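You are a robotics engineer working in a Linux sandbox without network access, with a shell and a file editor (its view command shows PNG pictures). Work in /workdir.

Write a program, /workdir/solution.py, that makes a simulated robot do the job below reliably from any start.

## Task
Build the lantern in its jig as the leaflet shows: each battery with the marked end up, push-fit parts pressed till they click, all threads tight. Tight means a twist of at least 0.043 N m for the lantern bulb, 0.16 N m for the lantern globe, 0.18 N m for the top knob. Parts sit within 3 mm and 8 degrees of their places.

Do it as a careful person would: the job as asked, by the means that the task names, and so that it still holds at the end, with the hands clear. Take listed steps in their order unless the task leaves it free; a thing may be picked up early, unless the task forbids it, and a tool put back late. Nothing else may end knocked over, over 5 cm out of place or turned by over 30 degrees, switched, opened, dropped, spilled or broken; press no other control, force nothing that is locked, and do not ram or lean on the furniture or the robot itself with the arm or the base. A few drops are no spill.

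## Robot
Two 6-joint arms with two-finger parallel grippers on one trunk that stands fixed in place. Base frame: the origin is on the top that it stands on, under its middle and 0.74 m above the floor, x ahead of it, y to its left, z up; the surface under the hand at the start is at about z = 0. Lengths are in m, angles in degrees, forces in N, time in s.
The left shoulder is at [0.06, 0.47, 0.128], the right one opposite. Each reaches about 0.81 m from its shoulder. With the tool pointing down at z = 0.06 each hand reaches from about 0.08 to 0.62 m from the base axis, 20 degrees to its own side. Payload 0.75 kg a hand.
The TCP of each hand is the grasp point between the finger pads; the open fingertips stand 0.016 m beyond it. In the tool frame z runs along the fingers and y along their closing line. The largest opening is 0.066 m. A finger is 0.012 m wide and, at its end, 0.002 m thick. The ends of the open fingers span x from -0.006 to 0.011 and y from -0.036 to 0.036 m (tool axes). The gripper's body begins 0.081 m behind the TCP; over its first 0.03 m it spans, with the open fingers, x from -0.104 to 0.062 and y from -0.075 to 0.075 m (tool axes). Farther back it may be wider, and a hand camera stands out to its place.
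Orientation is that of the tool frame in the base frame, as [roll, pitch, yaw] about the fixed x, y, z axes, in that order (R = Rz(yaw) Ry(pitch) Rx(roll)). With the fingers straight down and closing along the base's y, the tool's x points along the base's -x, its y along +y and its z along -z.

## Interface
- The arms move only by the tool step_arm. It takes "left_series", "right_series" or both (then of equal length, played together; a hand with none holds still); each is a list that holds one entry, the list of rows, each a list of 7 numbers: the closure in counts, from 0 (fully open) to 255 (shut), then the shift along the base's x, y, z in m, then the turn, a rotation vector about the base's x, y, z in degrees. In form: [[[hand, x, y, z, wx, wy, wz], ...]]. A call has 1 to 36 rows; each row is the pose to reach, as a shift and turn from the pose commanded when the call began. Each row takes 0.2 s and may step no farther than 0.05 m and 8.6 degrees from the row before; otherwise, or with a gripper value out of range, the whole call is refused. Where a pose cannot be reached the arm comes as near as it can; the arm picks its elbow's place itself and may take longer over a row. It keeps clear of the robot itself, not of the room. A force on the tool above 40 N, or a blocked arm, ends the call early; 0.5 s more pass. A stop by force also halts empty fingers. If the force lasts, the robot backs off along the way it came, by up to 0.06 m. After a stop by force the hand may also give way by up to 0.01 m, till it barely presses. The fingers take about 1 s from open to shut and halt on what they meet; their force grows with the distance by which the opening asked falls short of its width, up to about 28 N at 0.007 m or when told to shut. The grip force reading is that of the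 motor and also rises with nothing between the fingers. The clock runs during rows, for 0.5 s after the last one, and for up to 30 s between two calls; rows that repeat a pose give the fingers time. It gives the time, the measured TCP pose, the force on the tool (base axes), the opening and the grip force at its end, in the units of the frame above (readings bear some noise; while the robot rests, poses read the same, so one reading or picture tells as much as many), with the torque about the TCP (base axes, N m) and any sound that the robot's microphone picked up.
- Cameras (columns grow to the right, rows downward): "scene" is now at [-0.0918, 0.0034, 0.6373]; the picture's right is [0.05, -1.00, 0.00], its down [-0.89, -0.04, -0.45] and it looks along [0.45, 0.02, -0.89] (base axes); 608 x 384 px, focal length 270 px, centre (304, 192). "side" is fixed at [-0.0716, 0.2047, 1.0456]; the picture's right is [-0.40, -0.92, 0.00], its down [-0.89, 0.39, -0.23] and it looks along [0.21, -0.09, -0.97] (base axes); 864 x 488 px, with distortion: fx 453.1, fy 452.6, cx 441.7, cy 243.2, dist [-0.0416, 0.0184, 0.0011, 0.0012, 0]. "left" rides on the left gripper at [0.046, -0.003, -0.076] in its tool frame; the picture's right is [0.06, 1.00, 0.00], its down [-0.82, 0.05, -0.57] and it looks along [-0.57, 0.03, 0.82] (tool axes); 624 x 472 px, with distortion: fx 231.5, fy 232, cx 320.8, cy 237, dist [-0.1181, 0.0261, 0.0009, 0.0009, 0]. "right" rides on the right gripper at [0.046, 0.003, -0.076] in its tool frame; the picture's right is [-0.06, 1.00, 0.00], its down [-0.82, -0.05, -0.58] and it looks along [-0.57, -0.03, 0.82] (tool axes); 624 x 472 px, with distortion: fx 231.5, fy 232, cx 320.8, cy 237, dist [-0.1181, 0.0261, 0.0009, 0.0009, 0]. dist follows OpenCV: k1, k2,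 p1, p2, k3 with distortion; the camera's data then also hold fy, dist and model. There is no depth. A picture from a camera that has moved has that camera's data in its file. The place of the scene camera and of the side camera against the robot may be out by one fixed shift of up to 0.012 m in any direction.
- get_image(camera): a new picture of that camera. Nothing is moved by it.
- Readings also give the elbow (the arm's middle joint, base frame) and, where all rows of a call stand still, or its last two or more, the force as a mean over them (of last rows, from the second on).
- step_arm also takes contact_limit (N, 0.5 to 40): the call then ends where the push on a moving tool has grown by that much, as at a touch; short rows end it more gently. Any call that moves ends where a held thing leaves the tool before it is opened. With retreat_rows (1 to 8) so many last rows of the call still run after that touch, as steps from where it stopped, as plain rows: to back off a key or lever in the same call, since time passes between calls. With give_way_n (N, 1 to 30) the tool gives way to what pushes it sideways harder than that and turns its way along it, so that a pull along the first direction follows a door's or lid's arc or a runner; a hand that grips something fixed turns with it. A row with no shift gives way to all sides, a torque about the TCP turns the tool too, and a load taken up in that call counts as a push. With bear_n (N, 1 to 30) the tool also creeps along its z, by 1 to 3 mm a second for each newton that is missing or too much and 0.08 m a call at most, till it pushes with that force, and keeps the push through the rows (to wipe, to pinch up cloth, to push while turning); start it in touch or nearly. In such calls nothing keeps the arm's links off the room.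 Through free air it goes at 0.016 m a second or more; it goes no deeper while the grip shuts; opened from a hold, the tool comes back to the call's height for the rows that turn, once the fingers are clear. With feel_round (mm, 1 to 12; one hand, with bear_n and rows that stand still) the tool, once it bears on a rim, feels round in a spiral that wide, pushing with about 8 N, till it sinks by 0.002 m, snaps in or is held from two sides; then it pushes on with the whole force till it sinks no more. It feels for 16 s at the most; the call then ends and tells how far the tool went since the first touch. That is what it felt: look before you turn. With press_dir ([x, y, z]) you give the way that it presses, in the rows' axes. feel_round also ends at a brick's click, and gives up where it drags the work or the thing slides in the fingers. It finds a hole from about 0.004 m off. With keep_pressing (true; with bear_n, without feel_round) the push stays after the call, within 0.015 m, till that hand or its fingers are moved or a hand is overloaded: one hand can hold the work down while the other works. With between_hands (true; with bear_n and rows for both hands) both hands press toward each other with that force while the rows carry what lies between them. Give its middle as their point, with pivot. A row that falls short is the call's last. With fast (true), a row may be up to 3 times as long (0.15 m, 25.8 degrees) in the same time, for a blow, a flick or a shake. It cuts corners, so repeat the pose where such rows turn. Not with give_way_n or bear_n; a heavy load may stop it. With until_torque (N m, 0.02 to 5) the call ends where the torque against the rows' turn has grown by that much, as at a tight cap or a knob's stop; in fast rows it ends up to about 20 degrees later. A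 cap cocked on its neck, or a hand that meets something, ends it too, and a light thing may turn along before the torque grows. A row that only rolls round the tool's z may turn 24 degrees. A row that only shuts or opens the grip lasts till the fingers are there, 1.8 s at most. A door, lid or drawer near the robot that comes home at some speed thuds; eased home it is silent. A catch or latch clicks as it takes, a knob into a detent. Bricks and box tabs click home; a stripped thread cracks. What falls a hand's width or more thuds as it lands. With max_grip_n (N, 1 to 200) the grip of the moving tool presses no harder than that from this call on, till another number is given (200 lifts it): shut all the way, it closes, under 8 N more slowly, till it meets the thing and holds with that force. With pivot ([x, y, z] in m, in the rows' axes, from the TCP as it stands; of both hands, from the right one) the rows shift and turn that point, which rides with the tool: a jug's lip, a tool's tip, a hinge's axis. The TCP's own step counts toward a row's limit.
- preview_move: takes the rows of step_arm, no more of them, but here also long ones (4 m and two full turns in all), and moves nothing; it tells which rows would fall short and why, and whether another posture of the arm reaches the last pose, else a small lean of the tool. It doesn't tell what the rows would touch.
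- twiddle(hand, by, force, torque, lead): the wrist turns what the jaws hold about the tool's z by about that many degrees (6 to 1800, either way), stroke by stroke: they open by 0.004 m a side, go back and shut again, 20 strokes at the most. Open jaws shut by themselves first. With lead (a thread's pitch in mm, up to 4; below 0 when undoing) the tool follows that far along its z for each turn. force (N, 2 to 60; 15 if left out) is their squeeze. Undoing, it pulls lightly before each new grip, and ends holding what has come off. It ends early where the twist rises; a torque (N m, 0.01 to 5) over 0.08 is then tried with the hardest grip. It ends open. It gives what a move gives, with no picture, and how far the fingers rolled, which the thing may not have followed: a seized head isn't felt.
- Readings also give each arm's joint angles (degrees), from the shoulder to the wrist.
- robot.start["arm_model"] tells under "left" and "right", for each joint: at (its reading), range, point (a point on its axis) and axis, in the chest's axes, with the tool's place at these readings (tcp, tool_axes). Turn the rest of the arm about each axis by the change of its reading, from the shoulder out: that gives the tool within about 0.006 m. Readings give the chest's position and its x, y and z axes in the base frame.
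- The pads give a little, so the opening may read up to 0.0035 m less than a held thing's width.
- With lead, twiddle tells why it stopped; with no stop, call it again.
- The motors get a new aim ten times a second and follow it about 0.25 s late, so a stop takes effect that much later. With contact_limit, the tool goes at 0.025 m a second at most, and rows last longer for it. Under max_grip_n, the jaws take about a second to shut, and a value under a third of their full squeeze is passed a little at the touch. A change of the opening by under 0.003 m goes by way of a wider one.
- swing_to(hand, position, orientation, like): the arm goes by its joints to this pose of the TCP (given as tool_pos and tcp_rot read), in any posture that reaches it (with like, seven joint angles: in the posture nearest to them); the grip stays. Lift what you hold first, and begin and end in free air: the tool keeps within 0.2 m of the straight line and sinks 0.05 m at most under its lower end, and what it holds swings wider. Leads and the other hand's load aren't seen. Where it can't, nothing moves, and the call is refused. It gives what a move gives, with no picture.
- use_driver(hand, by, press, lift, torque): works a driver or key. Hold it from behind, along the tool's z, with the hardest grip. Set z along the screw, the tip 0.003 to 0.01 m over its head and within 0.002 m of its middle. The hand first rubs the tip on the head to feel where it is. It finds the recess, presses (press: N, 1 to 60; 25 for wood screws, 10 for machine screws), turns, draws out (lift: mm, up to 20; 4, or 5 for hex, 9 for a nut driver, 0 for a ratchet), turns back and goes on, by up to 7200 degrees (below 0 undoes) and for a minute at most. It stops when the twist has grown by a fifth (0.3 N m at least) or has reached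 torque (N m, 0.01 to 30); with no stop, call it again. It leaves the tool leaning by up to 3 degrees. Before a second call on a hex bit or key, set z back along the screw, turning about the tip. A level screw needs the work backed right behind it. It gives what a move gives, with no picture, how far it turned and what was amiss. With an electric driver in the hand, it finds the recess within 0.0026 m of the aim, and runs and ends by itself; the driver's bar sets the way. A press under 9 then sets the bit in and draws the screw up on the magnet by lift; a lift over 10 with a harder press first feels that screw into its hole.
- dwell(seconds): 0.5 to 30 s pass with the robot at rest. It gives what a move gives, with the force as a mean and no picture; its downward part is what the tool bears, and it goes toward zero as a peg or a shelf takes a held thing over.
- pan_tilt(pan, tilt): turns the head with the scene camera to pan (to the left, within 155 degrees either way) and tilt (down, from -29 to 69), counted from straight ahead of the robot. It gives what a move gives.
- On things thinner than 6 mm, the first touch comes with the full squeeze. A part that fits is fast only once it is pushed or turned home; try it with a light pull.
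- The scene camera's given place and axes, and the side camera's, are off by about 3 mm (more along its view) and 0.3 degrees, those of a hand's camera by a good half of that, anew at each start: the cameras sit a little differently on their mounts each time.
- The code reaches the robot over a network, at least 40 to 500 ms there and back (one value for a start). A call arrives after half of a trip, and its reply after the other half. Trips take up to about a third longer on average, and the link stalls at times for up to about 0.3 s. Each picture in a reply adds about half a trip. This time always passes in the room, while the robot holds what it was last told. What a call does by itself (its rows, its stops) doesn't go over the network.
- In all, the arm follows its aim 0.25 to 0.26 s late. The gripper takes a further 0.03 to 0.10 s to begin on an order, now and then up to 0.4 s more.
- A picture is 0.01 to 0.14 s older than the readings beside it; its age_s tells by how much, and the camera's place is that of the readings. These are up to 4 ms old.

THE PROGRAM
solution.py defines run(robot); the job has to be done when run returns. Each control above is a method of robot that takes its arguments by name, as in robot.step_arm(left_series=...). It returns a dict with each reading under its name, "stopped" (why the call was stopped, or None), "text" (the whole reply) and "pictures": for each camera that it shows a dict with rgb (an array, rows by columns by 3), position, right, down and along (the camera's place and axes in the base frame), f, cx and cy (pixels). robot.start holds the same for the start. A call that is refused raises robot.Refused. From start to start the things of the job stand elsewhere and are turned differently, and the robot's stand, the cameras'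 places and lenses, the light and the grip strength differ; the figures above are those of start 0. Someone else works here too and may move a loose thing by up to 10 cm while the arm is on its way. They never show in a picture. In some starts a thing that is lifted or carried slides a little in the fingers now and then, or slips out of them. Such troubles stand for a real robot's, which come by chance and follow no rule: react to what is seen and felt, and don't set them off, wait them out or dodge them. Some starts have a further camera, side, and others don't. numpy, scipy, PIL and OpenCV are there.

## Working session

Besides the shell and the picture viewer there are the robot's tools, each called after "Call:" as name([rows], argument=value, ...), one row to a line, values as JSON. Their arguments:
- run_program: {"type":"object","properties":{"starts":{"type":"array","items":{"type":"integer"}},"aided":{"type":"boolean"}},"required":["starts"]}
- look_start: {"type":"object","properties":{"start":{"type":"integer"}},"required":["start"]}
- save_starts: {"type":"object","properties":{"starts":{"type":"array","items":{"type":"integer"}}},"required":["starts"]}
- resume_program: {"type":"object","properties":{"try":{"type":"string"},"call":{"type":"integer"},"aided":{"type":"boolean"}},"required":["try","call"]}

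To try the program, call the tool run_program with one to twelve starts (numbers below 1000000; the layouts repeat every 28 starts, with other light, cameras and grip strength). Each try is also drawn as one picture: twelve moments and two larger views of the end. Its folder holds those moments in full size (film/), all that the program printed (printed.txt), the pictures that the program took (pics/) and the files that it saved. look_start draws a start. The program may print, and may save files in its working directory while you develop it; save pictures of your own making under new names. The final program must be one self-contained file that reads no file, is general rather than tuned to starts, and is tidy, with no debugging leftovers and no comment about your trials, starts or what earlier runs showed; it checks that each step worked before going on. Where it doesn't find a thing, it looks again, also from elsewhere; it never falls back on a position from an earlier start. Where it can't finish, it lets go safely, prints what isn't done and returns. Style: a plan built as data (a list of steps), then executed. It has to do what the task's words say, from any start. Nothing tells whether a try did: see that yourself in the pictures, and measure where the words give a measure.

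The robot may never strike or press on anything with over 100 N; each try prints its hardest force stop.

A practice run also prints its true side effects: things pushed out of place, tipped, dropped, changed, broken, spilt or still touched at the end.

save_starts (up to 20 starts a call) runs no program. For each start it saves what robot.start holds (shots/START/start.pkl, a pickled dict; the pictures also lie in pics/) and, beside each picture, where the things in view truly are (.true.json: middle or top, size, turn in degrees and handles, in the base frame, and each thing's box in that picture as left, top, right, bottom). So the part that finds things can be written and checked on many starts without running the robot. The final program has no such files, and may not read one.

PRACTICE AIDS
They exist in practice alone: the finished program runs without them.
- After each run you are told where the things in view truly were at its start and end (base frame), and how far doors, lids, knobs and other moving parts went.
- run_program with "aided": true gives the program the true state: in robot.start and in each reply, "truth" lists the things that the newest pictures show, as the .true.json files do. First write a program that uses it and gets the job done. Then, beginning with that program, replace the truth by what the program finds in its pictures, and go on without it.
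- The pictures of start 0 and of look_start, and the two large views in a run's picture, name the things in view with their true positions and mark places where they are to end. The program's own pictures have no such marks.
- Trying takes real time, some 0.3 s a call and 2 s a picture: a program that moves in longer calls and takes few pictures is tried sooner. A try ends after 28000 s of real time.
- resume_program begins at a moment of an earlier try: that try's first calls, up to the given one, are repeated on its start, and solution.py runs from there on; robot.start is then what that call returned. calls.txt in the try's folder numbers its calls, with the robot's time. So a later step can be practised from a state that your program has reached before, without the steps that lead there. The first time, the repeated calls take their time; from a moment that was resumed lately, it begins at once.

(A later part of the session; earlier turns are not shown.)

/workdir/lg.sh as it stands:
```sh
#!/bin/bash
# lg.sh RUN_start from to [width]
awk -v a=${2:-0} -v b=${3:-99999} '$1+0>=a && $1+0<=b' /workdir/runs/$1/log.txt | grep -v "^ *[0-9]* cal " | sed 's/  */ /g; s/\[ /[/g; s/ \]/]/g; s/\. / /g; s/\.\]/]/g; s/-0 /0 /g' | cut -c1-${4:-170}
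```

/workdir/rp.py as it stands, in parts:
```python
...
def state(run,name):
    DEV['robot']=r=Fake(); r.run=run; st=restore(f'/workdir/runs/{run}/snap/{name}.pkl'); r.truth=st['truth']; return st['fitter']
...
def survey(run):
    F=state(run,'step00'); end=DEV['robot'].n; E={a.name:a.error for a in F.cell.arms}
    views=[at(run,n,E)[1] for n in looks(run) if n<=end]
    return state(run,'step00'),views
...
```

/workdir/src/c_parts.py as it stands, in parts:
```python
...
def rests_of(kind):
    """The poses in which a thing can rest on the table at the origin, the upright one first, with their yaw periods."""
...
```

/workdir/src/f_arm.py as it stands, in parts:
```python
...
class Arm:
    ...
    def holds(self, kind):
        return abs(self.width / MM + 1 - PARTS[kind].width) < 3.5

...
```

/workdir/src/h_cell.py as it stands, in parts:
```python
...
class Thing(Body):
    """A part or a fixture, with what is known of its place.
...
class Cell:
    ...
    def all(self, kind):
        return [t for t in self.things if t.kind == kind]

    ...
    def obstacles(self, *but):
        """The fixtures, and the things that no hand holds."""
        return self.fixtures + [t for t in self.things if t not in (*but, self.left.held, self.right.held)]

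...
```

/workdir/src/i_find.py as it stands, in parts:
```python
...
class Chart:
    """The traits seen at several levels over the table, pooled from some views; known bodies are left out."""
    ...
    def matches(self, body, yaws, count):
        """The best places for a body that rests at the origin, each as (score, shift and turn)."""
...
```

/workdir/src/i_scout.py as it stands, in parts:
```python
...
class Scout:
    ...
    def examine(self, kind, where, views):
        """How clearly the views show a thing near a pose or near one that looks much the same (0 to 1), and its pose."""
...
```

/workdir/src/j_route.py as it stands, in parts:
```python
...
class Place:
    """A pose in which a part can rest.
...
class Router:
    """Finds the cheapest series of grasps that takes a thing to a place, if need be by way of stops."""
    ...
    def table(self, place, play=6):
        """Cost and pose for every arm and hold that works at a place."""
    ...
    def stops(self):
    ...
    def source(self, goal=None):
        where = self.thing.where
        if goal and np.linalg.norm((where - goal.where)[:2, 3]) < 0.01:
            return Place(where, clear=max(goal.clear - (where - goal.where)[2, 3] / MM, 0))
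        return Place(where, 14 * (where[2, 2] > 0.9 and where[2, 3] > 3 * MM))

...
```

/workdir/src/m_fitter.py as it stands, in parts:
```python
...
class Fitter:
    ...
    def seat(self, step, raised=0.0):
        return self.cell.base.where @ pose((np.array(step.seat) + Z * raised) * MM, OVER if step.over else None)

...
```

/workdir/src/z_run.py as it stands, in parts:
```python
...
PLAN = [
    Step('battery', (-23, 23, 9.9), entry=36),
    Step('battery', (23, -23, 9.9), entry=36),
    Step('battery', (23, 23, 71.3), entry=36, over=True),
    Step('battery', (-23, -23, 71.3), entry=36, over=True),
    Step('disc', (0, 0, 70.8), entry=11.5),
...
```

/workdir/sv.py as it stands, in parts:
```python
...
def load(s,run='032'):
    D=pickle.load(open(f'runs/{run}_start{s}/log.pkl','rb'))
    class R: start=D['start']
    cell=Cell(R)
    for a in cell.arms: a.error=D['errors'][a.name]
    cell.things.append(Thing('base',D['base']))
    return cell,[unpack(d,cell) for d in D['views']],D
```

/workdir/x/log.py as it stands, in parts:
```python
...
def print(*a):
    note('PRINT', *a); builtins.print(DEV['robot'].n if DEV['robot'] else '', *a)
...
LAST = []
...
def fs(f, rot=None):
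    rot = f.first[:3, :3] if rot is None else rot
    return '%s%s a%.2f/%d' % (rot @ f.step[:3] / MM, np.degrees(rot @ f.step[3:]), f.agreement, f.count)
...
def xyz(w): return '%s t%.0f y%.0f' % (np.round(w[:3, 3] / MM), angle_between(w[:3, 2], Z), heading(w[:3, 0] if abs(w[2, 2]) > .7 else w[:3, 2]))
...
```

```bash
cd /workdir && cat x/log.py && cat rp.py && ls runs/040_start8 && grep -n "left the tool" runs/040_start*/log.txt | cut -c1-200 | head -20
```

```text
# ================================================================ dev harness
import pickle, time, io, os, glob, traceback, builtins
np.set_printoptions(precision=1, suppress=True, linewidth=220)
DEV = dict(fitter=None, robot=None, step=0, log=None, fits=[], t0=time.time())
def note(*a):
    r = DEV['robot']
    if DEV['log'] is None: DEV['log'] = open('log.txt', 'w', buffering=1) if r and not getattr(r, 'offline', 0) else __import__('sys').stdout
    builtins.print('%4d' % (r.n if r else 0), *a, file=DEV['log'])
def print(*a):
    note('PRINT', *a); builtins.print(DEV['robot'].n if DEV['robot'] else '', *a)
class Proxy:
    offline = 0
    def __init__(s, robot, n=0): s.robot, s.n, s.start, s.Refused, s.clock, s.truth = robot, n, robot.start, robot.Refused, 0, None
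    def __getattr__(s, name):
        def call(**kw):
            r = getattr(s.robot, name)(**kw); s.n += 1; s.clock = r.get('clock', s.clock)
            if name != 'get_image':
                extra = [l for l in r['text'].split('\n') if l and not l.startswith(('clock', 'left_', 'right_', 'chest', 'head', 'left joints', 'right joints', 'stops so far'))]
                if extra: note('   >>', ' | '.join(extra)[:260])
            elif 'truth' in r:
                tr = r['truth']; s.truth = tr['things'] if isinstance(tr, dict) else tr
            return r
        return call
class Pk(pickle.Pickler):
    def persistent_id(s, o):
        if isinstance(o, Proxy): return ('robot',)
        if isinstance(o, type) and globals().get(o.__name__) is o and o.__module__ not in ('collections', 'builtins'): return ('cls', o.__name__)
        if isinstance(o, Prism):
            for k, v in SHAPES.items():
                for i, x in enumerate(v):
                    if x is o: return ('solid', k, i)
class Unpk(pickle.Unpickler):
    def persistent_load(s, p):
        if p[0] == 'solid': return SHAPES[p[1]][min(p[2], len(SHAPES[p[1]]) - 1)]
        return DEV['robot'] if p[0] == 'robot' else globals()[p[1]]
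def snapshot(name):
    if getattr(DEV['robot'], 'offline', 0): return
    os.makedirs('snap', exist_ok=True); r = DEV['robot']
    with open('snap/%s.pkl' % name, 'wb') as f: Pk(f).dump(dict(fitter=DEV['fitter'], n=r.n, step=DEV['step'], truth=r.truth, fits=DEV['fits']))
def restore(path):
    st = Unpk(open(path, 'rb')).load(); DEV.update(fitter=st['fitter'], step=st['step']); DEV['robot'].n = st['n']
    for t in st['fitter'].cell.things + st['fitter'].scout.missing:
        t.solids = list(SHAPES[t.kind]); t.__dict__.pop('extent', None); t.__dict__.setdefault('elusive', False); t.__dict__.setdefault('misses', 0)
        t.where = pose(t.where[:3, 3], Rotation.from_matrix(t.where[:3, :3]).as_matrix())
    st['fitter'].scout.__dict__.setdefault('mistakes', [])
    return st
def hook(cls, name, after=None, before=None):
    f = getattr(cls, name)
    def g(self, *a, **k):
        pre = before(self, *a, **k) if before else None; c0 = time.process_time()
        out = f(self, *a, **k); DEV['cpu'] = time.process_time() - c0
        if after: after(self, out, pre, *a, **k)
        return out
    setattr(cls, name, g)
LAST = []
def _fit(self, out, pre, body, views, *a, **k):
    self.first = body.where.copy(); LAST.append(self); del LAST[:-12]
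hook(Fit, '__init__', _fit)
def fs(f, rot=None):
    rot = f.first[:3, :3] if rot is None else rot
    return '%s%s a%.2f/%d' % (rot @ f.step[:3] / MM, np.degrees(rot @ f.step[3:]), f.agreement, f.count)
def clr(self, *a, **k): LAST.clear()
def xyz(w): return '%s t%.0f y%.0f' % (np.round(w[:3, 3] / MM), angle_between(w[:3, 2], Z), heading(w[:3, 0] if abs(w[2, 2]) > .7 else w[:3, 2]))
hook(Cell, 'look', lambda s, v, p, arm: snapshot('%04d' % DEV['robot'].n))
hook(Calibration, 'add', lambda s, ok, p, v: note('cal', v.arm.name, ok, fs(LAST[-1]), np.round(getattr(s, 'misfits', [0])[-1], 1)))
hook(Scout, 'calibrate', lambda s, o, p, b: note('errors', *[(np.degrees(a.error[:7]), a.error[7:10] / MM) for a in s.cell.arms], xyz(b.where)))
hook(Scout, 'look_at', lambda s, v, p, pt: note('look_at', pt / MM, v and v.arm.name))
hook(Scout, 'best_pose', lambda s, w, p, kind, *a, **k: note('best', kind, w[1] and xyz(w[1].where), '%.2f' % w[0], 'cpu %.0f' % DEV['cpu']))
hook(Scout, 'find_again', None, lambda s, things, near, *a, **k: note('FIND', [t.kind for t in things], near / MM))
hook(Scout, 'sighted', lambda s, w, p, t, *a, **k: note(' sighted', t[0].kind, w, *map(fs, LAST)), clr)
hook(Scout, 'displaced', lambda s, g, p, v, n: (g or LAST) and note(' displaced', [t.kind for t in g], *[xyz(f.first) + fs(f) for f in LAST]), clr)
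hook(Scout, 'track_lantern', lambda s, w, p, v: note(' lantern', fs(LAST[-1]), 'seen', (w - s.cell.all('base')[0].where)[:3, 3] / MM))
def _leg(s, o, p, st):
    if not o: return note('NO ROUTE', [xyz(t.where) for t in s.loose(st)])
    g = s.leg.grasp; note('LEG', st.kind, g.arm.name, 'hold', g.number, 'lean', g.hold.lean, 'cost %.1f' % g.cost, xyz(g.source.where), '->', 'SEAT' if g.last else xyz(g.target.where), 'cpu %.0f' % DEV['cpu'])
hook(Fitter, 'choose', _leg)
hook(Fitter, 'way_out', lambda s, g, p, st: note('WAY OUT', g and (g.thing.kind, g.arm.name, g.grasp.hold.lean, xyz(g.goal)), 'cpu %.0f' % DEV['cpu']))
def _hold(s, v, p):
    d = inverse(s.grasp.hold.in_hand); rel = s.arm.in_hand @ d
    note(' hold', (apply(rel, PAD) - PAD) / MM, np.degrees(turn_of(rel[:3, :3])), 'SLID' * (s.anchor is not p), *['a%.2f/%d' % (f.agreement, f.count) for f in LAST], 'w %.1f' % (s.arm.width / MM))
hook(Leg, 'measure_hold', _hold, lambda s: (LAST.clear(), s.anchor)[1])
def off(s): return (apply(s.arm.tool @ s.arm.in_hand, s.foot) - apply(s.goal, s.foot)) / MM
hook(Leg, 'align', lambda s, o, p, **k: note(' aligned', off(s), 'F', s.arm.force))
TRACE = []
_straight = Arm.straight
def straight(self, tool, pace=1.0, free=True):
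    _straight(self, tool, pace, free)
    if not free: TRACE.append('%.1f:%.0fN' % (self.miss(tool)[2] / -MM, self.force[2]))
Arm.straight = straight
hook(Leg, 'lower', lambda s, o, p, *a: note(' lower', o, off(s), 'lags', *TRACE, s.arm.heard or ''), lambda s, *a: TRACE.clear())
hook(Fitter, 'confirm', lambda s, o, p: note(' confirm', o, fs(LAST[-1])))
hook(Fitter, 'press', lambda s, o, p, pt: note(' press', pt / MM))
TW = []
hook(Screwing, 'roll', lambda s, o, p, d: d > 0 and TW.append('%.0f:%.2f' % (d, o)))
def _tw(s, o, p): note(' screw', s.turned, o, 'idle %.3f' % np.median(s.idle), *TW); TW.clear()
hook(Screwing, 'run_down', _tw); hook(Screwing, 'pull_tight', _tw)
def _step(s, st):
    snapshot('step%02d' % DEV['step']); note('== STEP', DEV['step'], st.kind, 'clock %.0f real %.0f cpu %.0f' % (DEV['robot'].clock, time.time() - DEV['t0'], time.process_time()))
def _done(s, *a): DEV['step'] += 1
hook(Fitter, 'carry_out', _done, _step)
RESUME, UNTIL = globals().get('RESUME'), globals().get('UNTIL', 99)
def run(robot):
    DEV['robot'] = robot = Proxy(robot)
    try:
        if RESUME:
            restore(glob.glob('/workdir/runs/%s/snap/%s.pkl' % RESUME)[0]); fitter = DEV['fitter']
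            for a in fitter.cell.arms: c = a.command; a.read(robot.start)
        else:
            DEV['fitter'] = fitter = Fitter(Scout(Cell(robot)))
            fitter.scout.begin(ON_THE_TABLE); note('missing', [t.kind for t in fitter.scout.missing])
        for step in PLAN[DEV['step']:UNTIL]:
            if step.bulky: fitter.make_room(PLAN[DEV['step']:])
            fitter.carry_out(step)
    except Trouble as trouble:
        print('Stopped:', trouble)
    except Exception:
        note(traceback.format_exc()); builtins.print(traceback.format_exc()[-300:]); return
    snapshot('end'); fitter.stand_clear()
    print('steps done', DEV['step'], 'clock %.0f real %.0f cpu %.0f' % (robot.clock, time.time() - DEV['t0'], time.process_time()))
# offline replay helpers
from geo0 import *
import json,os
exec(compile(open('/workdir/src/z_run.py').read(),'z','exec')); exec(compile(open('/workdir/x/log.py').read(),'log','exec'))
import builtins; print=builtins.print
NAMES = dict(battery='large battery', disc='contact disc', cone='reflector cone', tube='diffuser tube', gasket='globe gasket', hood='lantern hood', washer='sealing washer', cover='battery cover',
             button='switch button', bulb='lantern bulb', globe='lantern globe', bar='guard bar', knob='top knob', handle='carrying handle', rack='bar holder', stand='handle', base='lantern tub', leaflet='lantern leaflet')
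class Fake(Proxy):
    offline=1
    def __init__(s): s.n=0; s.clock=0; s.truth=None; s.Refused=KeyError
    def get_image(s,camera): return dict(pictures={camera:picture(s.run,s.n)})
def pic_name(run,n):
    fs_=sorted((int(f.split('_')[0]),f[:-4]) for f in os.listdir(f'/workdir/runs/{run}/pics') if f.endswith(('left.png','right.png')))
    L=looks(run); return fs_[len(fs_)-len(L)+L.index(n)][1]
def picture(run,n):
    f=f'/workdir/runs/{run}/pics/'+pic_name(run,n); d=json.load(open(f+'.json')); d['rgb']=cv2.imread(f+'.png')[...,::-1]; return d
def state(run,name):
    DEV['robot']=r=Fake(); r.run=run; st=restore(f'/workdir/runs/{run}/snap/{name}.pkl'); r.truth=st['truth']; return st['fitter']
def looks(run): return sorted(int(f[:4]) for f in os.listdir(f'/workdir/runs/{run}/snap') if f[0].isdigit())
def at(run,n,errors=None):
    """fitter as at look n, and that view"""
    F=state(run,'%04d'%n); cam=pic_name(run,n).split('_')[1]
    if errors:
        for a in F.cell.arms: a.error=errors[a.name]
    return F,F.cell.look(getattr(F.cell,cam))
def survey(run):
    F=state(run,'step00'); end=DEV['robot'].n; E={a.name:a.error for a in F.cell.arms}
    views=[at(run,n,E)[1] for n in looks(run) if n<=end]
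    return state(run,'step00'),views
def crop(v,body,others=(),size=300,pad=14):
    e=Edges(v,body,others)
    if len(e)<2: return [np.zeros((9,9,3),np.uint8)]*2
    box=np.r_[e.pixels.min(0)-pad,e.pixels.max(0)+pad]
    return [draw(v,[],size/(box[2:]-box[:2]).max(),box),show(v,body,others,size=size,pad=pad)]
calls.txt
film
film.png
log.txt
pics
printed.txt
snap
solution.py
runs/040_start12/log.txt:275: 772    >> stopped in row 4 (left hand): the held thing left the tool; the commanded pose is now the measured one
runs/040_start12/log.txt:276: 772 PRINT knob: the left arm was stopped: stopped in row 4 (left hand): the held thing left the tool; the commanded pose is now the measured one
runs/040_start12/log.txt:277: 783    >> stopped in row 4 (left hand): the held thing left the tool; the commanded pose is now the measured one
runs/040_start12/log.txt:278: 783 PRINT knob: the left arm was stopped: stopped in row 4 (left hand): the held thing left the tool; the commanded pose is now the measured one
runs/040_start16/log.txt:69: 105    >> heard: thud | stopped in row 13 (left hand): the held thing left the tool; the commanded pose is now the measured one
runs/040_start16/log.txt:70: 105 PRINT battery: the left arm was stopped: stopped in row 13 (left hand): the held thing left the tool; the commanded pose is now the measured one
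runs/040_start17/log.txt:317: 887    >> stopped in row 4 (left hand): the held thing left the tool; the commanded pose is now the measured one
runs/040_start17/log.txt:318: 887 PRINT knob: the left arm was stopped: stopped in row 4 (left hand): the held thing left the tool; the commanded pose is now the measured one
runs/040_start17/log.txt:319: 900    >> stopped in row 6 (left hand): the held thing left the tool; the commanded pose is now the measured one
runs/040_start17/log.txt:320: 900 PRINT knob: the left arm was stopped: stopped in row 6 (left hand): the held thing left the tool; the commanded pose is now the measured one
runs/040_start17/log.txt:321: 918    >> stopped in row 4 (left hand): the held thing left the tool; the commanded pose is now the measured one
runs/040_start17/log.txt:322: 918 PRINT knob: the left arm was stopped: stopped in row 4 (left hand): the held thing left the tool; the commanded pose is now the measured one
runs/040_start4/log.txt:129: 243    >> stopped in row 1 (left hand): the held thing left the tool; the commanded pose is now the measured one
runs/040_start4/log.txt:130: 243 PRINT battery: the left arm was stopped: stopped in row 1 (left hand): the held thing left the tool; the commanded pose is now the measured one
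runs/040_start8/log.txt:278: 813    >> stopped in row 3 (left hand): the held thing left the tool; the commanded pose is now the measured one
runs/040_start8/log.txt:279: 813 PRINT knob: the left arm was stopped: stopped in row 3 (left hand): the held thing left the tool; the commanded pose is now the measured one
runs/040_start8/log.txt:280: 822    >> stopped in row 6 (left hand): the held thing left the tool; the commanded pose is now the measured one
runs/040_start8/log.txt:281: 822 PRINT knob: the left arm was stopped: stopped in row 6 (left hand): the held thing left the tool; the commanded pose is now the measured one
runs/040_start8/log.txt:282: 839    >> stopped in row 4 (left hand): the held thing left the tool; the commanded pose is now the measured one
runs/040_start8/log.txt:283: 839 PRINT knob: the left arm was stopped: stopped in row 4 (left hand): the held thing left the tool; the commanded pose is now the measured one
```

```bash
cd /workdir && ./lg.sh 040_start8 740 900 200 | head -40; echo; ./lg.sh 040_start12 740 900 260 | head -20; echo; grep -h " screw" runs/040_start1[45]/log.txt runs/040_start20/log.txt | cut -c1-330
```

```text
 813 >> stopped in row 3 (left hand): the held thing left the tool; the commanded pose is now the measured one
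 813 PRINT knob: the left arm was stopped: stopped in row 3 (left hand): the held thing left the tool; the commanded pose is now the measured one
 822 >> stopped in row 6 (left hand): the held thing left the tool; the commanded pose is now the measured one
 822 PRINT knob: the left arm was stopped: stopped in row 6 (left hand): the held thing left the tool; the commanded pose is now the measured one
 839 >> stopped in row 4 (left hand): the held thing left the tool; the commanded pose is now the measured one
 839 PRINT knob: the left arm was stopped: stopped in row 4 (left hand): the held thing left the tool; the commanded pose is now the measured one
 849 >> stopped in row 3 (left hand): the held thing left the tool; the commanded pose is now the measured one
 849 PRINT knob: the left arm was stopped: stopped in row 3 (left hand): the held thing left the tool; the commanded pose is now the measured one
 858 >> stopped in row 3 (left hand): the held thing left the tool; the commanded pose is now the measured one
 858 PRINT knob: the left arm was stopped: stopped in row 3 (left hand): the held thing left the tool; the commanded pose is now the measured one
 871 >> stopped in row 3 (left hand): the held thing left the tool; the commanded pose is now the measured one
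 871 PRINT knob: the left arm was stopped: stopped in row 3 (left hand): the held thing left the tool; the commanded pose is now the measured one
 884 >> stopped in row 3 (left hand): the held thing left the tool; the commanded pose is now the measured one
 884 PRINT knob: the left arm was stopped: stopped in row 3 (left hand): the held thing left the tool; the commanded pose is now the measured one
 897 >> stopped in row 3 (left hand): the held thing left the tool; the commanded pose is now the measured one
 897 PRINT knob: the left arm was stopped: stopped in row 3 (left hand): the held thing left the tool; the commanded pose is now the measured one

 772 >> stopped in row 4 (left hand): the held thing left the tool; the commanded pose is now the measured one
 772 PRINT knob: the left arm was stopped: stopped in row 4 (left hand): the held thing left the tool; the commanded pose is now the measured one
 783 >> stopped in row 4 (left hand): the held thing left the tool; the commanded pose is now the measured one
 783 PRINT knob: the left arm was stopped: stopped in row 4 (left hand): the held thing left the tool; the commanded pose is now the measured one
 792 screw 2471.7181071079676 True idle 0.040 162:-0.02 110:0.01 110:-0.03 109:-0.01 110:-0.01 110:0.03 109:-0.02 110:0.01 110:0.02 109:0.00 110:0.00 110:0.03 109:-0.03 110:0.04 110:0.01 110:-0.01 110:-0.01 110:0.01 109:0.02 110:-0.02 110:0.00 110:0.13
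 794 screw 2471.7181071079676 True idle 0.040 4:0.29
 797 == STEP 19 handle clock 1268 real 2136 cpu 158
 797 LEG handle right hold 5 lean 60 cost 2.4 [493 -88 4] t0 y-3 -> SEAT cpu 0
 800 sighted stand True [-1.2 -0.7 0.3][0.2 -0.3 0.1] a0.89/54
 800 sighted handle True [0.4 -0.6 0.3][-0.1 -0.4 -0.1] a0.91/43
 807 hold [-0.5 -0.1 0.3] [0 -0.1 -0.4] a0.95/20 w 12.9
 809 hold [-0.4 -0.2 0.3] [0 -0.6 -0.4] a1.00/18 w 12.9
 813 hold [0.1 -0.2 0.3] [-0.1 0 -0.3] a1.00/12 w 12.9
 813 lantern [-0.6 0.1 -0][0 0 -1] a0.74/126 seen [1.4 -0.2 -0.3]
 814 aligned [0 -0.4 12.2] F [6.6 9.8 2.5]
 819 >> heard: snap
 819 lower True [1.1 0.5 -2.7] lags -2.6:3N 2.6:2N 2.3:4N 2.5:-0N 2.8:7N {'snap'}
 822 PRINT steps done 20 clock 1310 real 2187 cpu 159

 433  screw 942.8193691158122 True idle 0.030 173:-0.06 110:-0.00 110:0.01 110:-0.03 110:-0.04 110:-0.01 108:-0.05 110:0.20
 435  screw 942.8193691158122 True idle 0.030 4:0.18
 565  screw 723.26910624737 True idle 0.045 173:0.01 110:-0.00 110:0.02 109:0.01 110:-0.03 110:0.30
 567  screw 723.26910624737 True idle 0.045 4:0.34
 845  screw 1492.9283292656935 True idle 0.042 173:-0.03 110:-0.00 110:-0.01 109:0.02 110:0.01 110:-0.02 109:0.04 110:-0.00 110:-0.00 109:0.00 110:0.04 110:0.01 109:0.06
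 857  screw 1492.9283292656935 False idle 0.042 4:0.03 4:-0.01 4:0.01 4:0.03 4:0.01 4:0.03 4:-0.00 4:-0.01
 878  screw 2152.9283292656937 True idle 0.040 110:-0.00 110:-0.01 110:0.04 110:0.01 110:-0.01 109:0.17
 888  screw 2152.9283292656937 True idle 0.040 4:0.22 4:0.26 4:0.30
 375  screw 928.2786854428953 True idle 0.020 158:-0.03 110:0.01 110:-0.01 110:-0.04 110:-0.02 110:-0.05 109:-0.08 110:0.30
 377  screw 928.2786854428953 True idle 0.020 4:0.25
 521  screw 282.98416992224077 True idle 0.045 173:0.07 110:0.06
 536  screw 282.98416992224077 False idle 0.045 4:0.07 4:0.03 4:0.09 4:0.07 4:0.07 4:0.06 4:0.04 4:0.04 4:0.04 4:-0.00 4:0.04 4:0.01 4:0.04 4:-0.01
 555  screw 832.9841699222408 True idle 0.050 110:0.01 110:-0.00 110:-0.03 110:0.00 110:0.25
 557  screw 832.9841699222408 True idle 0.050 4:0.84
 830  screw 2248.596136493209 True idle 0.030 159:0.01 110:-0.00 110:0.02 110:-0.00 110:-0.01 110:-0.02 109:-0.02 110:-0.02 110:-0.02 109:0.00 110:0.02 110:-0.04 109:0.03 110:0.02 110:0.00 109:-0.02 110:0.02 110:-0.01 109:-0.04 110:0.14
 832  screw 2248.596136493209 True idle 0.030 4:0.29
 377  screw 929.5029211087593 True idle 0.030 160:-0.01 110:-0.04 110:0.02 110:-0.01 110:0.02 110:-0.05 108:-0.04 110:0.13
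 379  screw 929.5029211087593 True idle 0.030 4:0.22
 506  screw 709.858383433065 True idle 0.045 160:-0.02 110:0.01 110:-0.03 110:0.01 110:-0.03 110:0.17
 509  screw 709.858383433065 True idle 0.045 4:0.21 4:0.30
 760  screw 2249.495818846075 True idle 0.045 159:-0.02 110:0.04 110:-0.01 110:0.01 110:0.01 110:-0.03 109:-0.04 110:0.00 110:0.00 109:0.01 110:-0.03 110:-0.02 109:-0.03 110:-0.04 110:-0.02 109:0.04 110:0.02 110:-0.02 109:-0.01 110:0.07
 764  screw 2249.495818846075 True idle 0.045 4:0.22 4:0.26 4:0.27
```

```bash
cd /workdir && sed -n '800,826p' runs/040_start8/calls.txt | cut -c1-220; cat t24.py | head -30
```

```text
800 1455.5 s step_arm
801 1456.7 s step_arm
802 1458.9 s step_arm
803 1461.1 s step_arm
804 1463.3 s step_arm
805 1465.1 s step_arm
806 1469.6 s step_arm
807 1471.1 s step_arm
808 1472.5 s step_arm
809 1473.6 s step_arm
810 1475.3 s step_arm
811 1476.5 s step_arm
812 1479.2 s step_arm
813 1480.8 s step_arm
814 1482.5 s step_arm
815 1484.2 s step_arm
816 1486.8 s step_arm
817 1488.3 s step_arm
818 1490.0 s step_arm
819 1491.1 s step_arm
820 1492.8 s step_arm
821 1494.2 s step_arm
822 1496.7 s step_arm
823 1498.1 s step_arm
824 1499.4 s step_arm
825 1502.5 s step_arm
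826 1504.1 s step_arm
from rp import *
class Stop(Exception): pass
def spy(arm):
    def send(commands,**o):
        print(' q  ',np.degrees(arm.q).round()); print(' cmd',np.degrees(arm.command).round())
        for i,c in enumerate(commands):
            if i<3 or i>len(commands)-3 or abs(i-19)<2: print('  ',i+1,np.degrees(c).round())
        raise Stop
    arm.send=send
F,v=at('040_start21',829); F.cell.look=lambda a:v; leg=F.leg; leg.measure_hold(); spy(leg.arm)
try: leg.carry()
except Stop: pass
n=[n for n in looks('040_start17') if n<602][-1]; print(n)
F=state('040_start17','step12'); F.choose(PLAN[12]); spy(F.leg.arm); spy(F.cell.right)
try: F.leg.fetch()
except Stop: pass
F=state('040_start4','0366'); print(np.degrees(F.cell.left.q).round(),np.degrees(F.cell.left.command).round())
```

```bash
cd /workdir && grep -h -B1 "PRINT.*\(out of reach\|robot's body\|cannot\|meets\|no free\)" runs/040_start*/log.txt | grep -v "^--" | cut -c1-260 | head -70; python3 -c "
import pickle,numpy as np
s=pickle.load(open('shots/0/start.pkl','rb')); print(s['arm_model']['left']['range'])"
```

```text
 195  lantern [ 0.  0. -0.][-0. -0.  0.] a0.77/302 seen [ 0.2 -0.1 -0. ]
 195 PRINT battery: the battery cannot be set down as it lies in the hand
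 261    >> left hand out of reach, approached as far as the arm can: row 2 (row 2: the arm would meet the robot's body; short by 0.022 m and 0.0 degrees)
 261 PRINT battery: the left arm was stopped: out of reach
 268    >> left hand out of reach, approached as far as the arm can: row 2 (row 2: the arm would meet the robot's body; short by 0.025 m and 0.0 degrees)
 268 PRINT battery: the left arm was stopped: out of reach
 784  lower False [ 1.1  1.6 12.7] lags 2.0:13N 4.4:16N 6.8:12N 
 784 PRINT bar: the bar meets something on its way down
 797  lower False [ 1.1  2.1 13.1] lags 2.0:12N 4.4:10N 6.8:16N 
 797 PRINT bar: the bar meets something on its way down
 813  lower False [ 3.4  2.2 12.5] lags 1.7:11N 4.2:15N 6.6:16N 
 813 PRINT bar: the bar meets something on its way down
 138  lantern [-0.   0.1 -0. ][-0.   0.  -0.1] a0.79/313 seen [-0.4 -0.1 -0. ]
 138 PRINT battery: the battery cannot be set down as it lies in the hand
 602    >> left hand out of reach, approached as far as the arm can: row 2 (row 2: joint 5 at its end (1 is at the shoulder); short by 0.006 m and 4.0 degrees)
 602 PRINT bar: the left arm was stopped: out of reach
 265  lantern [-0. -0. -0.][-0.  0. -0.] a0.91/404 seen [-0.3 -0.2 -0.1]
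 265 PRINT cone: the cone cannot be set down as it lies in the hand
 148    >> left hand out of reach, approached as far as the arm can: row 2 (row 2: the arm would meet the robot's body; short by 0.018 m and 0.0 degrees)
 148 PRINT battery: the left arm was stopped: out of reach
 155    >> left hand out of reach, approached as far as the arm can: row 2 (row 2: the arm would meet the robot's body; short by 0.02 m and 0.0 degrees)
 155 PRINT battery: the left arm was stopped: out of reach
 161    >> left hand out of reach, approached as far as the arm can: row 2 (row 2: the arm would meet the robot's body; short by 0.009 m and 0.0 degrees)
 161 PRINT battery: the left arm was stopped: out of reach
 830    >> left hand out of reach, approached as far as the arm can: row 20 (row 20: joint 5 at its end (1 is at the shoulder); short by 0.003 m and 2.0 degrees)
 830 PRINT washer: the left arm was stopped: out of reach
 831 PRINT washer: the left arm cannot reach there
 832 PRINT washer: the left arm cannot reach there
 833 PRINT washer: the left arm cannot reach there
 367    >> left hand out of reach, approached as far as the arm can: row 1 (row 1: the arm is stretched; short by 0.011 m and 1.0 degrees)
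 367 PRINT cone: the left arm was stopped: out of reach
[[-175.0, 175.0], [-104.0, 70.0], [0.0, 0.0], [2.0, 178.0], [-175.0, 175.0], [-105.0, 126.0], [-175.0, 175.0]]
```

```bash
cd /workdir && timeout 500 python3 t24.py 2>&1 | grep -v "^ *[0-9]* *\(hold\|LEG\)" | tail -40; ./lg.sh 040_start17 590 604; ./lg.sh 040_start21 815 835; ./lg.sh 040_start4 355 368
```

```text
 q   [ 72.  42.  62. -10.  91. -35.]
 cmd [ 72.  40.  62. -10.  91. -35.]
   1 [ 72.  40.  61. -10.  91. -35.]
   2 [ 72.  39.  56. -10.  97. -36.]
   3 [ 72.  38.  52. -10. 102. -37.]
   19 [ 68.  34.  35.  15. 113.  86.]
   20 [ 68.  34.  34.  16. 114.  93.]
   21 [ 63.  31.  38.  16. 112.  93.]
   25 [ 43.  21.  55.  16. 105.  91.]
   26 [ 43.  21.  55.  16. 105.  91.]
570
 q   [ 52.  33.  36.  -2. 122. -59.]
 cmd [ 51.  29.  43.  -2. 117. -59.]
   1 [ 52.  34.  35.  -2. 122. -58.]
   2 [ 52.  34.  35.  -2. 121. -50.]
   3 [ 53.  35.  35.  -1. 119. -42.]
   13 [55. 42. 48.  5. 61. -4.]
   14 [55. 42. 48.  5. 61. -4.]
[ 39.  50.  16.   5. 112. -52.] [ 40.  50.  18.   5. 111. -53.]
 596 screw 723.5745191259705 True idle 0.050 174:0.01 110:0.03 110:-0.01 110:0.00 110:0.04 110:0.26
 598 screw 723.5745191259705 True idle 0.050 4:0.31
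 601 == STEP 12 bar clock 982 real 1383 cpu 138
 601 LEG bar left hold 2 lean 30 cost 1.5 [415 -66 6] t0 y-60 -> SEAT cpu 2
 602 >> left hand out of reach, approached as far as the arm can: row 2 (row 2: joint 5 at its end (1 is at the shoulder); short by 0.006 m and 4.0 degrees)
 602 PRINT bar: the left arm was stopped: out of reach
 603 LEG bar right hold 2 lean 30 cost 1.5 [415 -66 6] t0 y60 -> SEAT cpu 0
 815 lower True [-0.6 0.6 -0.2] lags -0.4:4N -0.8:3N -0.6:2N 1.1:-1N 1.1:15N 
 818 lantern [-0.2 -0.2 -0][0 0 -0.2] a0.84/61 seen [-0.7 -0.1 -0.5]
 818 confirm True [-0.1 0.9 0.1][0.1 -0.3 0] a0.99/123
 818 == STEP 17 washer clock 1421 real 2154 cpu 187
 818 LEG washer left hold 6 lean -15 cost 2.3 [239 14 -0] t0 y-108 -> SEAT cpu 1
 820 sighted washer True [0.9 0.3 -0.4][-0.1 0 -0.3] a1.00/75
 829 hold [-1.1 0 1.2] [-0.3 -1.9 0.3] a0.98/63 w 24.7
 830 >> left hand out of reach, approached as far as the arm can: row 20 (row 20: joint 5 at its end (1 is at the shoulder); short by 0.003 m and 2.0 degrees)
 830 PRINT washer: the left arm was stopped: out of reach
 831 PRINT washer: the left arm cannot reach there
 832 PRINT washer: the left arm cannot reach there
 833 PRINT washer: the left arm cannot reach there
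 833 LEG washer left hold 7 lean -38 cost 2.7 [240 15 -0] t0 y-123 -> SEAT cpu 0
 834 >> heard: thud
 835 sighted washer False [0.4 0.3 0][0 0 0] a0.01/75 [17.5 1.3 0][0 0 -0] a0.02/49
 835 displaced ['washer'] [240 15 -0] t0 y-123[0.2 0 0][0 0 0] a0.01/74
 835 FIND ['washer'] [240.3 14.5 3.5]
 356 hold [-0.9 -0.6 -0.2] [0.4 -0.1 -0.1] a0.91/489 w 51.5
 356 lantern [0 0 0][0 0 0] a0.00/0 seen [0 0 0]
 358 aligned [0.1 0.7 11.2] F [-4.3 6.2 -1.9]
 362 >> heard: snap
 362 lower True [0.6 -1.5 -0.7] lags 0.8:8N 1.2:2N 1.1:5N 2.4:6N {'snap'}
 364 == STEP 6 cone clock 567 real 945 cpu 170
 364 NO ROUTE ['[488 105 -0] t0 y2']
 364 FIND ['cone'] [487.7 105 14.6]
 366 look_at [469 107 0] left
 367 >> left hand out of reach, approached as far as the arm can: row 1 (row 1: the arm is stretched; short by 0.011 m and 1.0 degrees)
 367 PRINT cone: the left arm was stopped: out of reach
 367 NO ROUTE []
 367 FIND ['cone'] [487.7 105 14.6]
```

```bash
cd /workdir && cat > t25.py <<'E'
from rp import *
F=state('040_start21','step18'); c=F.cell
t=c.all('knob')[0]; print(xyz(t.where)); R=Router(c,t)
step=PLAN[18]; goal=Place(F.seat(step), step.entry, step.clear, [0])
show_=lambda tab:{(a.name[0],n,R.holds[n].lean):round(v[0],1) for (a,n),v in tab.items()}
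print('src',show_(R.table(R.source()))); print('goal',show_(R.table(goal,2.5)))
for s in R.stops()[:30]:
    tb=R.table(s)
    if s.where[2,2]>.9: print(xyz(s.where),show_(tb))
print([(o.kind,xyz(o.where)) for o in c.things if not o.fitted])
E
python3 t25.py; ./lg.sh 040_start21 835 1000 | grep -v "hold\|look_at\|best" | head -40
```

```text
[ 418. -258.   -0.] t0 y-2
src {('r', 0, 0): np.float64(0.5), ('r', 1, 15): np.float64(0.6), ('r', 2, 30): np.float64(0.9), ('r', 3, 45): np.float64(1.1), ('r', 4, 52): np.float64(1.2), ('r', 5, 60): np.float64(1.6), ('r', 6, -15): np.float64(0.7), ('r', 7, -38): np.float64(0.9), ('r', 8, -45): np.float64(1.1)}
goal {}
[140.   0.   0.] t0 y0 {('l', 0, 0): np.float64(0.5), ('l', 1, 15): np.float64(0.6), ('l', 2, 30): np.float64(0.8), ('l', 3, 45): np.float64(1.1), ('l', 4, 52): np.float64(1.3), ('l', 5, 60): np.float64(1.9), ('l', 6, -15): np.float64(0.7), ('l', 7, -38): np.float64(0.9), ('l', 8, -45): np.float64(1.2), ('r', 0, 0): np.float64(0.5), ('r', 1, 15): np.float64(0.6), ('r', 2, 30): np.float64(0.8), ('r', 3, 45): np.float64(1.1), ('r', 4, 52): np.float64(1.2), ('r', 5, 60): np.float64(1.5), ('r', 6, -15): np.float64(0.7), ('r', 7, -38): np.float64(1.0), ('r', 8, -45): np.float64(1.0)}
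[190.   0.   0.] t0 y0 {('l', 0, 0): np.float64(0.5), ('l', 1, 15): np.float64(0.6), ('l', 2, 30): np.float64(0.8), ('l', 3, 45): np.float64(1.7), ('l', 4, 52): np.float64(1.6), ('l', 5, 60): np.float64(2.0), ('l', 6, -15): np.float64(0.7), ('l', 7, -38): np.float64(1.5), ('l', 8, -45): np.float64(1.7), ('r', 0, 0): np.float64(0.5), ('r', 1, 15): np.float64(0.6), ('r', 2, 30): np.float64(0.8), ('r', 3, 45): np.float64(1.1), ('r', 4, 52): np.float64(1.2), ('r', 5, 60): np.float64(1.5), ('r', 6, -15): np.float64(0.7), ('r', 7, -38): np.float64(1.0), ('r', 8, -45): np.float64(1.1)}
[230. -10.   0.] t0 y0 {('l', 0, 0): np.float64(0.5), ('l', 1, 15): np.float64(2.1), ('l', 2, 30): np.float64(0.9), ('l', 3, 45): np.float64(1.1), ('l', 4, 52): np.float64(1.4), ('l', 5, 60): np.float64(1.8), ('l', 6, -15): np.float64(0.7), ('l', 7, -38): np.float64(0.9), ('l', 8, -45): np.float64(1.2), ('r', 0, 0): np.float64(0.7), ('r', 1, 15): np.float64(1.9), ('r', 2, 30): np.float64(0.8), ('r', 3, 45): np.float64(1.1), ('r', 4, 52): np.float64(1.1), ('r', 5, 60): np.float64(1.6), ('r', 6, -15): np.float64(0.8), ('r', 7, -38): np.float64(0.9), ('r', 8, -45): np.float64(1.0)}
[130. -40.   0.] t0 y0 {('l', 0, 0): np.float64(0.5), ('l', 1, 15): np.float64(0.6), ('l', 2, 30): np.float64(0.8), ('l', 3, 45): np.float64(1.1), ('l', 4, 52): np.float64(1.3), ('l', 5, 60): np.float64(1.7), ('l', 6, -15): np.float64(0.7), ('l', 7, -38): np.float64(0.9), ('l', 8, -45): np.float64(1.2), ('r', 0, 0): np.float64(0.5), ('r', 1, 15): np.float64(0.6), ('r', 2, 30): np.float64(0.8), ('r', 3, 45): np.float64(1.1), ('r', 4, 52): np.float64(1.2), ('r', 5, 60): np.float64(1.5), ('r', 6, -15): np.float64(0.7), ('r', 7, -38): np.float64(0.9), ('r', 8, -45): np.float64(1.0)}
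[('base', '[349. 111.  -0.] t0 y-1'), ('stand', '[ 479. -103.   -0.] t0 y4'), ('handle', '[ 479. -103.    4.] t0 y4'), ('rack', '[391. -76.  -0.] t0 y5'), ('leaflet', '[544. 108.   0.] t26 y-2'), ('knob', '[ 418. -258.   -0.] t0 y-2')]
 835 sighted washer False [0.4 0.3 0][0 0 0] a0.01/75 [17.5 1.3 0][0 0 -0] a0.02/49
 835 displaced ['washer'] [240 15 -0] t0 y-123[0.2 0 0][0 0 0] a0.01/74
 835 FIND ['washer'] [240.3 14.5 3.5]
 843 PRINT washer: the washer is no longer between the fingers
 845 FIND ['washer'] [353.4 109.9 245]
 851 sighted washer True [0.8 0.6 -0.4][-0.1 -0.1 -4.5] a0.97/69
 864 lantern [-0.1 0.3 -0][0 0 -0] a0.84/233 seen [-0.4 0.1 -0.6]
 865 aligned [-0.2 0.4 19.8] F [7.9 -9.4 4.1]
 869 lower True [-0.3 1.3 0.1] lags 1.0:4N -0.7:4N 1.1:5N 3.2:17N 
 872 lantern [0 0.3 -0][0 0 -0] a0.86/249 seen [0.4 0.6 -0.6]
 872 confirm True [-0.2 0.7 0.1][1 1.4 0.1] a0.96/51
 872 == STEP 18 knob clock 1530 real 2253 cpu 198
 872 NO ROUTE ['[418 -258 -0] t0 y-2']
 872 FIND ['knob'] [418.4 -257.7 12.7]
 877 NO ROUTE ['[418 -259 -0] t0 y0']
 877 FIND ['knob'] [418.3 -258.8 12.8]
 881 NO ROUTE ['[418 -259 -0] t0 y0']
 881 FIND ['knob'] [418.1 -259 12.8]
 885 NO ROUTE ['[418 -259 -0] t0 y-0']
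 885 PRINT Stopped: the knob could not be fitted
 886 PRINT steps done 18 clock 1569 real 2314 cpu 216
```

```bash
cd /workdir && cat src/i_find.py && ./lg.sh 040_start4 0 80 | grep -i "leaflet\|errors\|missing" ; python3 -c "
import json
for t in json.load(open('/workdir/shots/4/pics/000_scene.true.json')) if 0 else []: pass
import glob
f=glob.glob('/workdir/shots/4/pics/*scene.true.json')[0]; d=json.load(open(f)); d=d['things'] if isinstance(d,dict) else d
print([t for t in d if 'leaf' in str(t)][:1])"
```

```text
# ---------------------------------------------------------------- finding things on the table

PITCH = 3 * MM
TABLE = np.stack(np.meshgrid(np.arange(-0.11, 0.68, PITCH), np.arange(-0.4, 0.62, PITCH), indexing='ij'), -1)
GROUND = np.dstack([TABLE, np.zeros(TABLE.shape[:2])])
IN_REACH = (TABLE[..., 0] > -0.04) & (TABLE[..., 0] < 0.64) & (TABLE[..., 1] < 0.58)
LEVELS = np.array([1, 10, 20, 32, 46, 60, 74, 88]) * MM
# A colour, how far its tint and its brightness may stray, and its traits: dark, pale, yellow, red, blue, green.
HUES = (('table', 0.03, 0.3, (0, 0, 0, 0, 0, 0)), ('white', 0.055, 0.35, (0, 1, 0, 0, 0, 0)),
        ('slate', 0.07, 0.25, (0.8, 0.2, 0, 0, 0, 0)), ('black', 0.09, 0.35, (1, 0, 0, 0, 0, 0)),
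        ('yellow', 0.17, 0.5, (0, 0, 1, 0, 0, 0)), ('cream', 0.09, 0.25, (0, 0.5, 0.7, 0, 0, 0)),
        ('red', 0.25, 0.4, (0, 0, 0, 1.3, 0, 0)), ('orange', 0.2, 0.4, (0, 0, 0, 1.3, 0, 0)),
        ('blue', 0.2, 0.4, (0, 0, 0, 0, 1, 0)), ('green', 0.1, 0.3, (0.2, 0, 0, 0, 0, 1)))


def tones_of(rgb):
    """Two tints and the brightness, on a logarithmic scale."""
    return np.log(np.float32(rgb) + 20) @ np.float32([[1, 0, 0.33], [-1, -1, 0.33], [0, 1, 0.33]])


def traits_of(tones):
    odds = []
    for name, tint, brightness, _ in HUES:
        off = (tones - tones_of(PALETTE[COLOUR_ID[name]])) / np.float32([tint, tint, brightness])
        odds.append((1 + np.einsum('...i,...i', off, off) / 8) ** -5.5 / (tint * brightness))
    odds = np.stack(odds, -1)
    return odds @ np.float32([hue[3] for hue in HUES]) / odds.sum(axis=-1, keepdims=True)


LOOKS = traits_of(tones_of(PALETTE))
LOOKS[-3:] = (0.2, 0.6, 0, 0, 0, 0), (0.1, 0.15, 0, 0, 0, 0), (0.6, 0.2, 0, 0, 0, 0)


def uncovered(view, bodies):
    """For every fourth pixel, whether it looks at the table past the robot and past these bodies."""
    pixels, rays = view.lattice(4)
    covered = (rays[:, 2] > -0.35) | (pixels[:, 1] > view.last_row)
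    covered[~covered] = np.isfinite(nearest_hit(view.hands + bodies, view.eye, rays[~covered])[0])
    for centre, radius in view.robot_balls:
        covered |= meet_ball(view.eye, rays, centre, radius)
    return cv2.dilate(np.uint8(covered).reshape(pixels[-1, ::-1] // 4 + 1), np.ones((3, 3))) == 0


def trait_picture(view, known):
    """The traits of every pixel, once the table's local colour has been evened out."""
    if view.traits is None:
        tones, usable = tones_of(view.smooth), uncovered(view, known)
        small, usable = tones[::4, ::4], usable | (usable.sum() < 300)
        table = np.median(small[usable & (small[..., 2] >= np.percentile(small[usable][:, 2], 35))], axis=0)
        for leeway in (0.07, 0.04, 0.03):
            weight = usable * np.exp(-0.5 * (((small - table) / (leeway, leeway, 0.2)) ** 2).sum(axis=-1))
            sums = cv2.GaussianBlur(np.dstack([(small - table) * weight[..., None], weight]), (0, 0), 11)
            table = table + sums[..., :3] / (sums[..., 3:] + 0.003)
        table = cv2.resize(np.float32(table), tuple(map(int, view.size)))
        view.traits = np.float16(traits_of(tones - table + tones_of(PALETTE[COLOUR_ID['table']])))
    return view.traits


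def likeness(body, views, others):
    """How well the colours where a body would show match it (0 to 1), and the number of pixels compared."""
    seen, expected = [np.zeros((0, 6))], [np.zeros((0, 6))]
    for view in views:
        pixels, rays = view.lattice(2)
        depth, colour = nearest_hit([body], view.eye, rays)
        shown = np.flatnonzero(np.isfinite(depth) & (pixels[:, 1] < view.last_row))
        shown = shown[nearest_hit(view.hands + others, view.eye, rays[shown])[0] > depth[shown]]
        seen.append(trait_picture(view, others)[pixels[shown, 1], pixels[shown, 0]])
        expected.append(LOOKS[colour[shown]])
    seen, expected = np.vstack(seen), np.vstack(expected)
    energy = (expected ** 2).sum() + 1e-6
    return (seen * expected).sum() / np.sqrt(energy * ((seen ** 2).sum() + 0.05 * energy)), 4 * len(seen)


class Chart:
    """The traits seen at several levels over the table, pooled from some views; known bodies are left out."""

    def __init__(self, views, known):
        self.known = known
        self.sums = np.zeros((len(LEVELS),) + TABLE.shape[:2] + (6,), np.float32)
        self.weights = np.full((len(LEVELS),) + TABLE.shape[:2], 0.01, np.float32)
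        for view in views:
            self.add(view)

    def add(self, view):
        usable = np.float32(uncovered(view, self.known))
        halves = [np.ascontiguousarray(half, np.float32) for half in np.split(trait_picture(view, self.known), 2, axis=-1)]
        ground = apply(inverse(view.where), GROUND[::2, ::2])
        for i, level in enumerate(LEVELS):
            local = ground + level * view.where[2, :3]
            sharpness = (view.eye[2] - level) ** 2 / np.maximum((local ** 2).sum(axis=-1), 0.04) ** 2 / 10
            coarse = np.float32(np.dstack([view.image_of(local), sharpness * (local[..., 2] > 0.05)]))
            fine = cv2.warpAffine(coarse, 2 * np.eye(2, 3), TABLE.shape[1::-1], borderMode=cv2.BORDER_REPLICATE)
            pixels = np.ascontiguousarray(fine[..., :2])
            weight = cv2.remap(usable, pixels / 4, None, cv2.INTER_NEAREST) * fine[..., 2]
            self.sums[i] += weight[..., None] * np.dstack([cv2.remap(half, pixels, None, cv2.INTER_LINEAR) for half in halves])
            self.weights[i] += weight

    @staticmethod
    def patterns(body):
        """For a few levels, the traits expected at the cells round a body, and last the mask of those cells."""
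        middle, size = body.ball
        half = int((np.linalg.norm(middle[:2]) + size) / PITCH) + 4
        cells = np.moveaxis(np.mgrid[-half:half + 1, -half:half + 1], 0, -1).reshape(-1, 2) * PITCH
        eyes = [about(Z, 60 * i) @ about(Y, 25 * (i < 6)) @ Z * 0.35 for i in range(7)]
        highest, patterns = np.abs(LEVELS - top_of(body)).argmin(), {}
        for i in {0, highest // 2, highest}:
            points = np.c_[cells, np.full(len(cells), LEVELS[i])]
            close = distance_to(body, points) < 10 * MM
            expected = np.mean([LOOKS[nearest_hit([body], eye, unit(points[close] - eye))[1]] for eye in eyes], axis=0)
            pattern = np.zeros((len(cells), 7), np.float32)
            pattern[close] = np.c_[expected, np.ones(close.sum())]
            patterns[i] = pattern.T.reshape(7, 2 * half + 1, -1)
        return patterns

    def matches(self, body, yaws, count):
        """The best places for a body that rests at the origin, each as (score, shift and turn)."""
        patterns, scores = self.patterns(body), []
        energy = sum((pattern[:6] ** 2).sum() for pattern in patterns.values())
        traits = {i: np.moveaxis(self.sums[i] / self.weights[i][..., None], -1, 0).copy() for i in patterns}
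        for yaw in yaws:
            sums = np.zeros((7,) + TABLE.shape[:2], np.float32)
            for i, pattern in patterns.items():
                side = pattern.shape[1]
                spun = cv2.getRotationMatrix2D((side // 2, side // 2), yaw, 1)
                for total, seen, expected in zip(sums, [*traits[i], (traits[i] ** 2).sum(axis=0)], pattern):
                    if expected.max() > 0.05:
                        expected = cv2.warpAffine(expected, spun, (side, side))
                        total += cv2.filter2D(seen, -1, expected, borderType=cv2.BORDER_CONSTANT)
            score = sums[:6].sum(axis=0) / np.sqrt(energy * (sums[6] + 0.05 * energy))
            scores.append(score * (score == cv2.dilate(score, np.ones((3, 3)))))
        scores, found = np.array(scores) * IN_REACH, []
        for _ in range(count):
            k, row, column = np.unravel_index(scores.argmax(), scores.shape)
            found.append((scores[k, row, column], upright(*TABLE[row, column], yaws[k])))
            alike = np.abs(wrap(np.array(yaws) - yaws[k])) < 60
            scores[alike[:, None, None] & (np.linalg.norm(TABLE - TABLE[row, column], axis=-1) < 0.013)] = -1
        return found
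 35 errors (array([-0.1, 0.2, 0.1, -3.2, 2.3, 1.3, 0.2]), array([-0.5, -0.8, -0.3])) (array([-0.7, -0.1, 0.4, 4.8, -1.8, -2.1, 0]), array([0.7, -1.7, -6])) [343 122 -1] t
 60 best leaflet None 0.00 cpu 1
 63 best leaflet None 0.00 cpu 0
 65 best leaflet None 0.00 cpu 1
 68 best leaflet None 0.00 cpu 0
 71 best leaflet None 0.00 cpu 0
 73 best leaflet None 0.00 cpu 0
 73 missing ['leaflet']
[]
```

```bash
cd /workdir && cat > t26.py <<'E'
from rp import *
import glob
for s in range(28):
    f=glob.glob(f'/workdir/shots/{s}/pics/*scene.true.json')[0]; d=json.load(open(f)); d=d['things'] if isinstance(d,dict) else d
    b=[t for t in d if 'tub' in t['name'] and 'tube' not in t['name']]; l=[t for t in d if 'leaflet' in t['name']]
    print(s,[ (np.round(np.array(t.get('middle',t.get('top')))*1000), t.get('turn')) for t in b+l], end=' | ')
F,views=survey('040_start4'); c=F.cell; S=F.scout
c.fixtures.pop()
chart=Chart(views,c.obstacles())
rest=rests_of('leaflet')[0][0]
print()
for score,spot in chart.matches(Thing('leaflet',rest),range(-6,7,3),8):
    cl,w=S.examine('leaflet',spot@rest,views); print('%.2f'%score,xyz(spot),'%.2f'%cl,xyz(w),[fs(f) for f in LAST[-1:]])
E
python3 t26.py
```

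```text
0 [] | 1 [] | 2 [] | 3 [] | 4 [] | 5 [] | 6 [] | 7 [] | 8 [] | 9 [] | 10 [] | 11 [] | 12 [] | 13 [] | 14 [] | 15 [] | 16 [] | 17 [] | 18 [] | 19 [] | 20 [] | 21 [] | 22 [] | 23 [] | 24 [] | 25 [] | 26 [] | 27 [] | 
0.40 [556. 131.   0.] t0 y6 0.54 [554. 133.  -0.] t27 y1 ['[-3.3  5.7 -0.3][ 0.4  0.4 -0.9] a0.54/150']
0.39 [544. 125.   0.] t0 y0 0.83 [538. 118.  -1.] t26 y3 ['[-0.3  4.5 -0.2][ 0.1 -0.2  0.2] a0.75/149']
0.36 [580. 140.   0.] t0 y3 0.32 [588. 157.  -1.] t26 y-4 ['[-5.4  7.4 -0.2][ 0.1  0.  -0.9] a0.32/139']
0.34 [598. 143.   0.] t0 y-3 0.29 [595. 144.  -0.] t26 y1 ['[-2.5 -2.  -0.2][ 0.3 -0.   3.3] a0.29/137']
0.33 [523. 119.   0.] t0 y6 0.83 [536. 117.  -0.] t26 y4 ['[12.5 -1.5 -0.3][ 0.3  0.2 -2.5] a0.83/141']
0.28 [553. 242.   0.] t0 y0 0.40 [549. 261.  -0.] t26 y-0 ['[-1.1  8.2  0. ][-0.2  0.1 -0.2] a0.40/147']
0.27 [550.  14.   0.] t0 y0 0.27 [544.  15.   0.] t26 y-0 ['[-0.7  0.2  0. ][-0.   0.1 -0.4] a0.27/140']
0.25 [526. 221.   0.] t0 y-6 0.24 [527. 214.   0.] t26 y-6 ['[-6.7 -5.3  0.3][-0.4  0.   4. ] a0.24/144']
```

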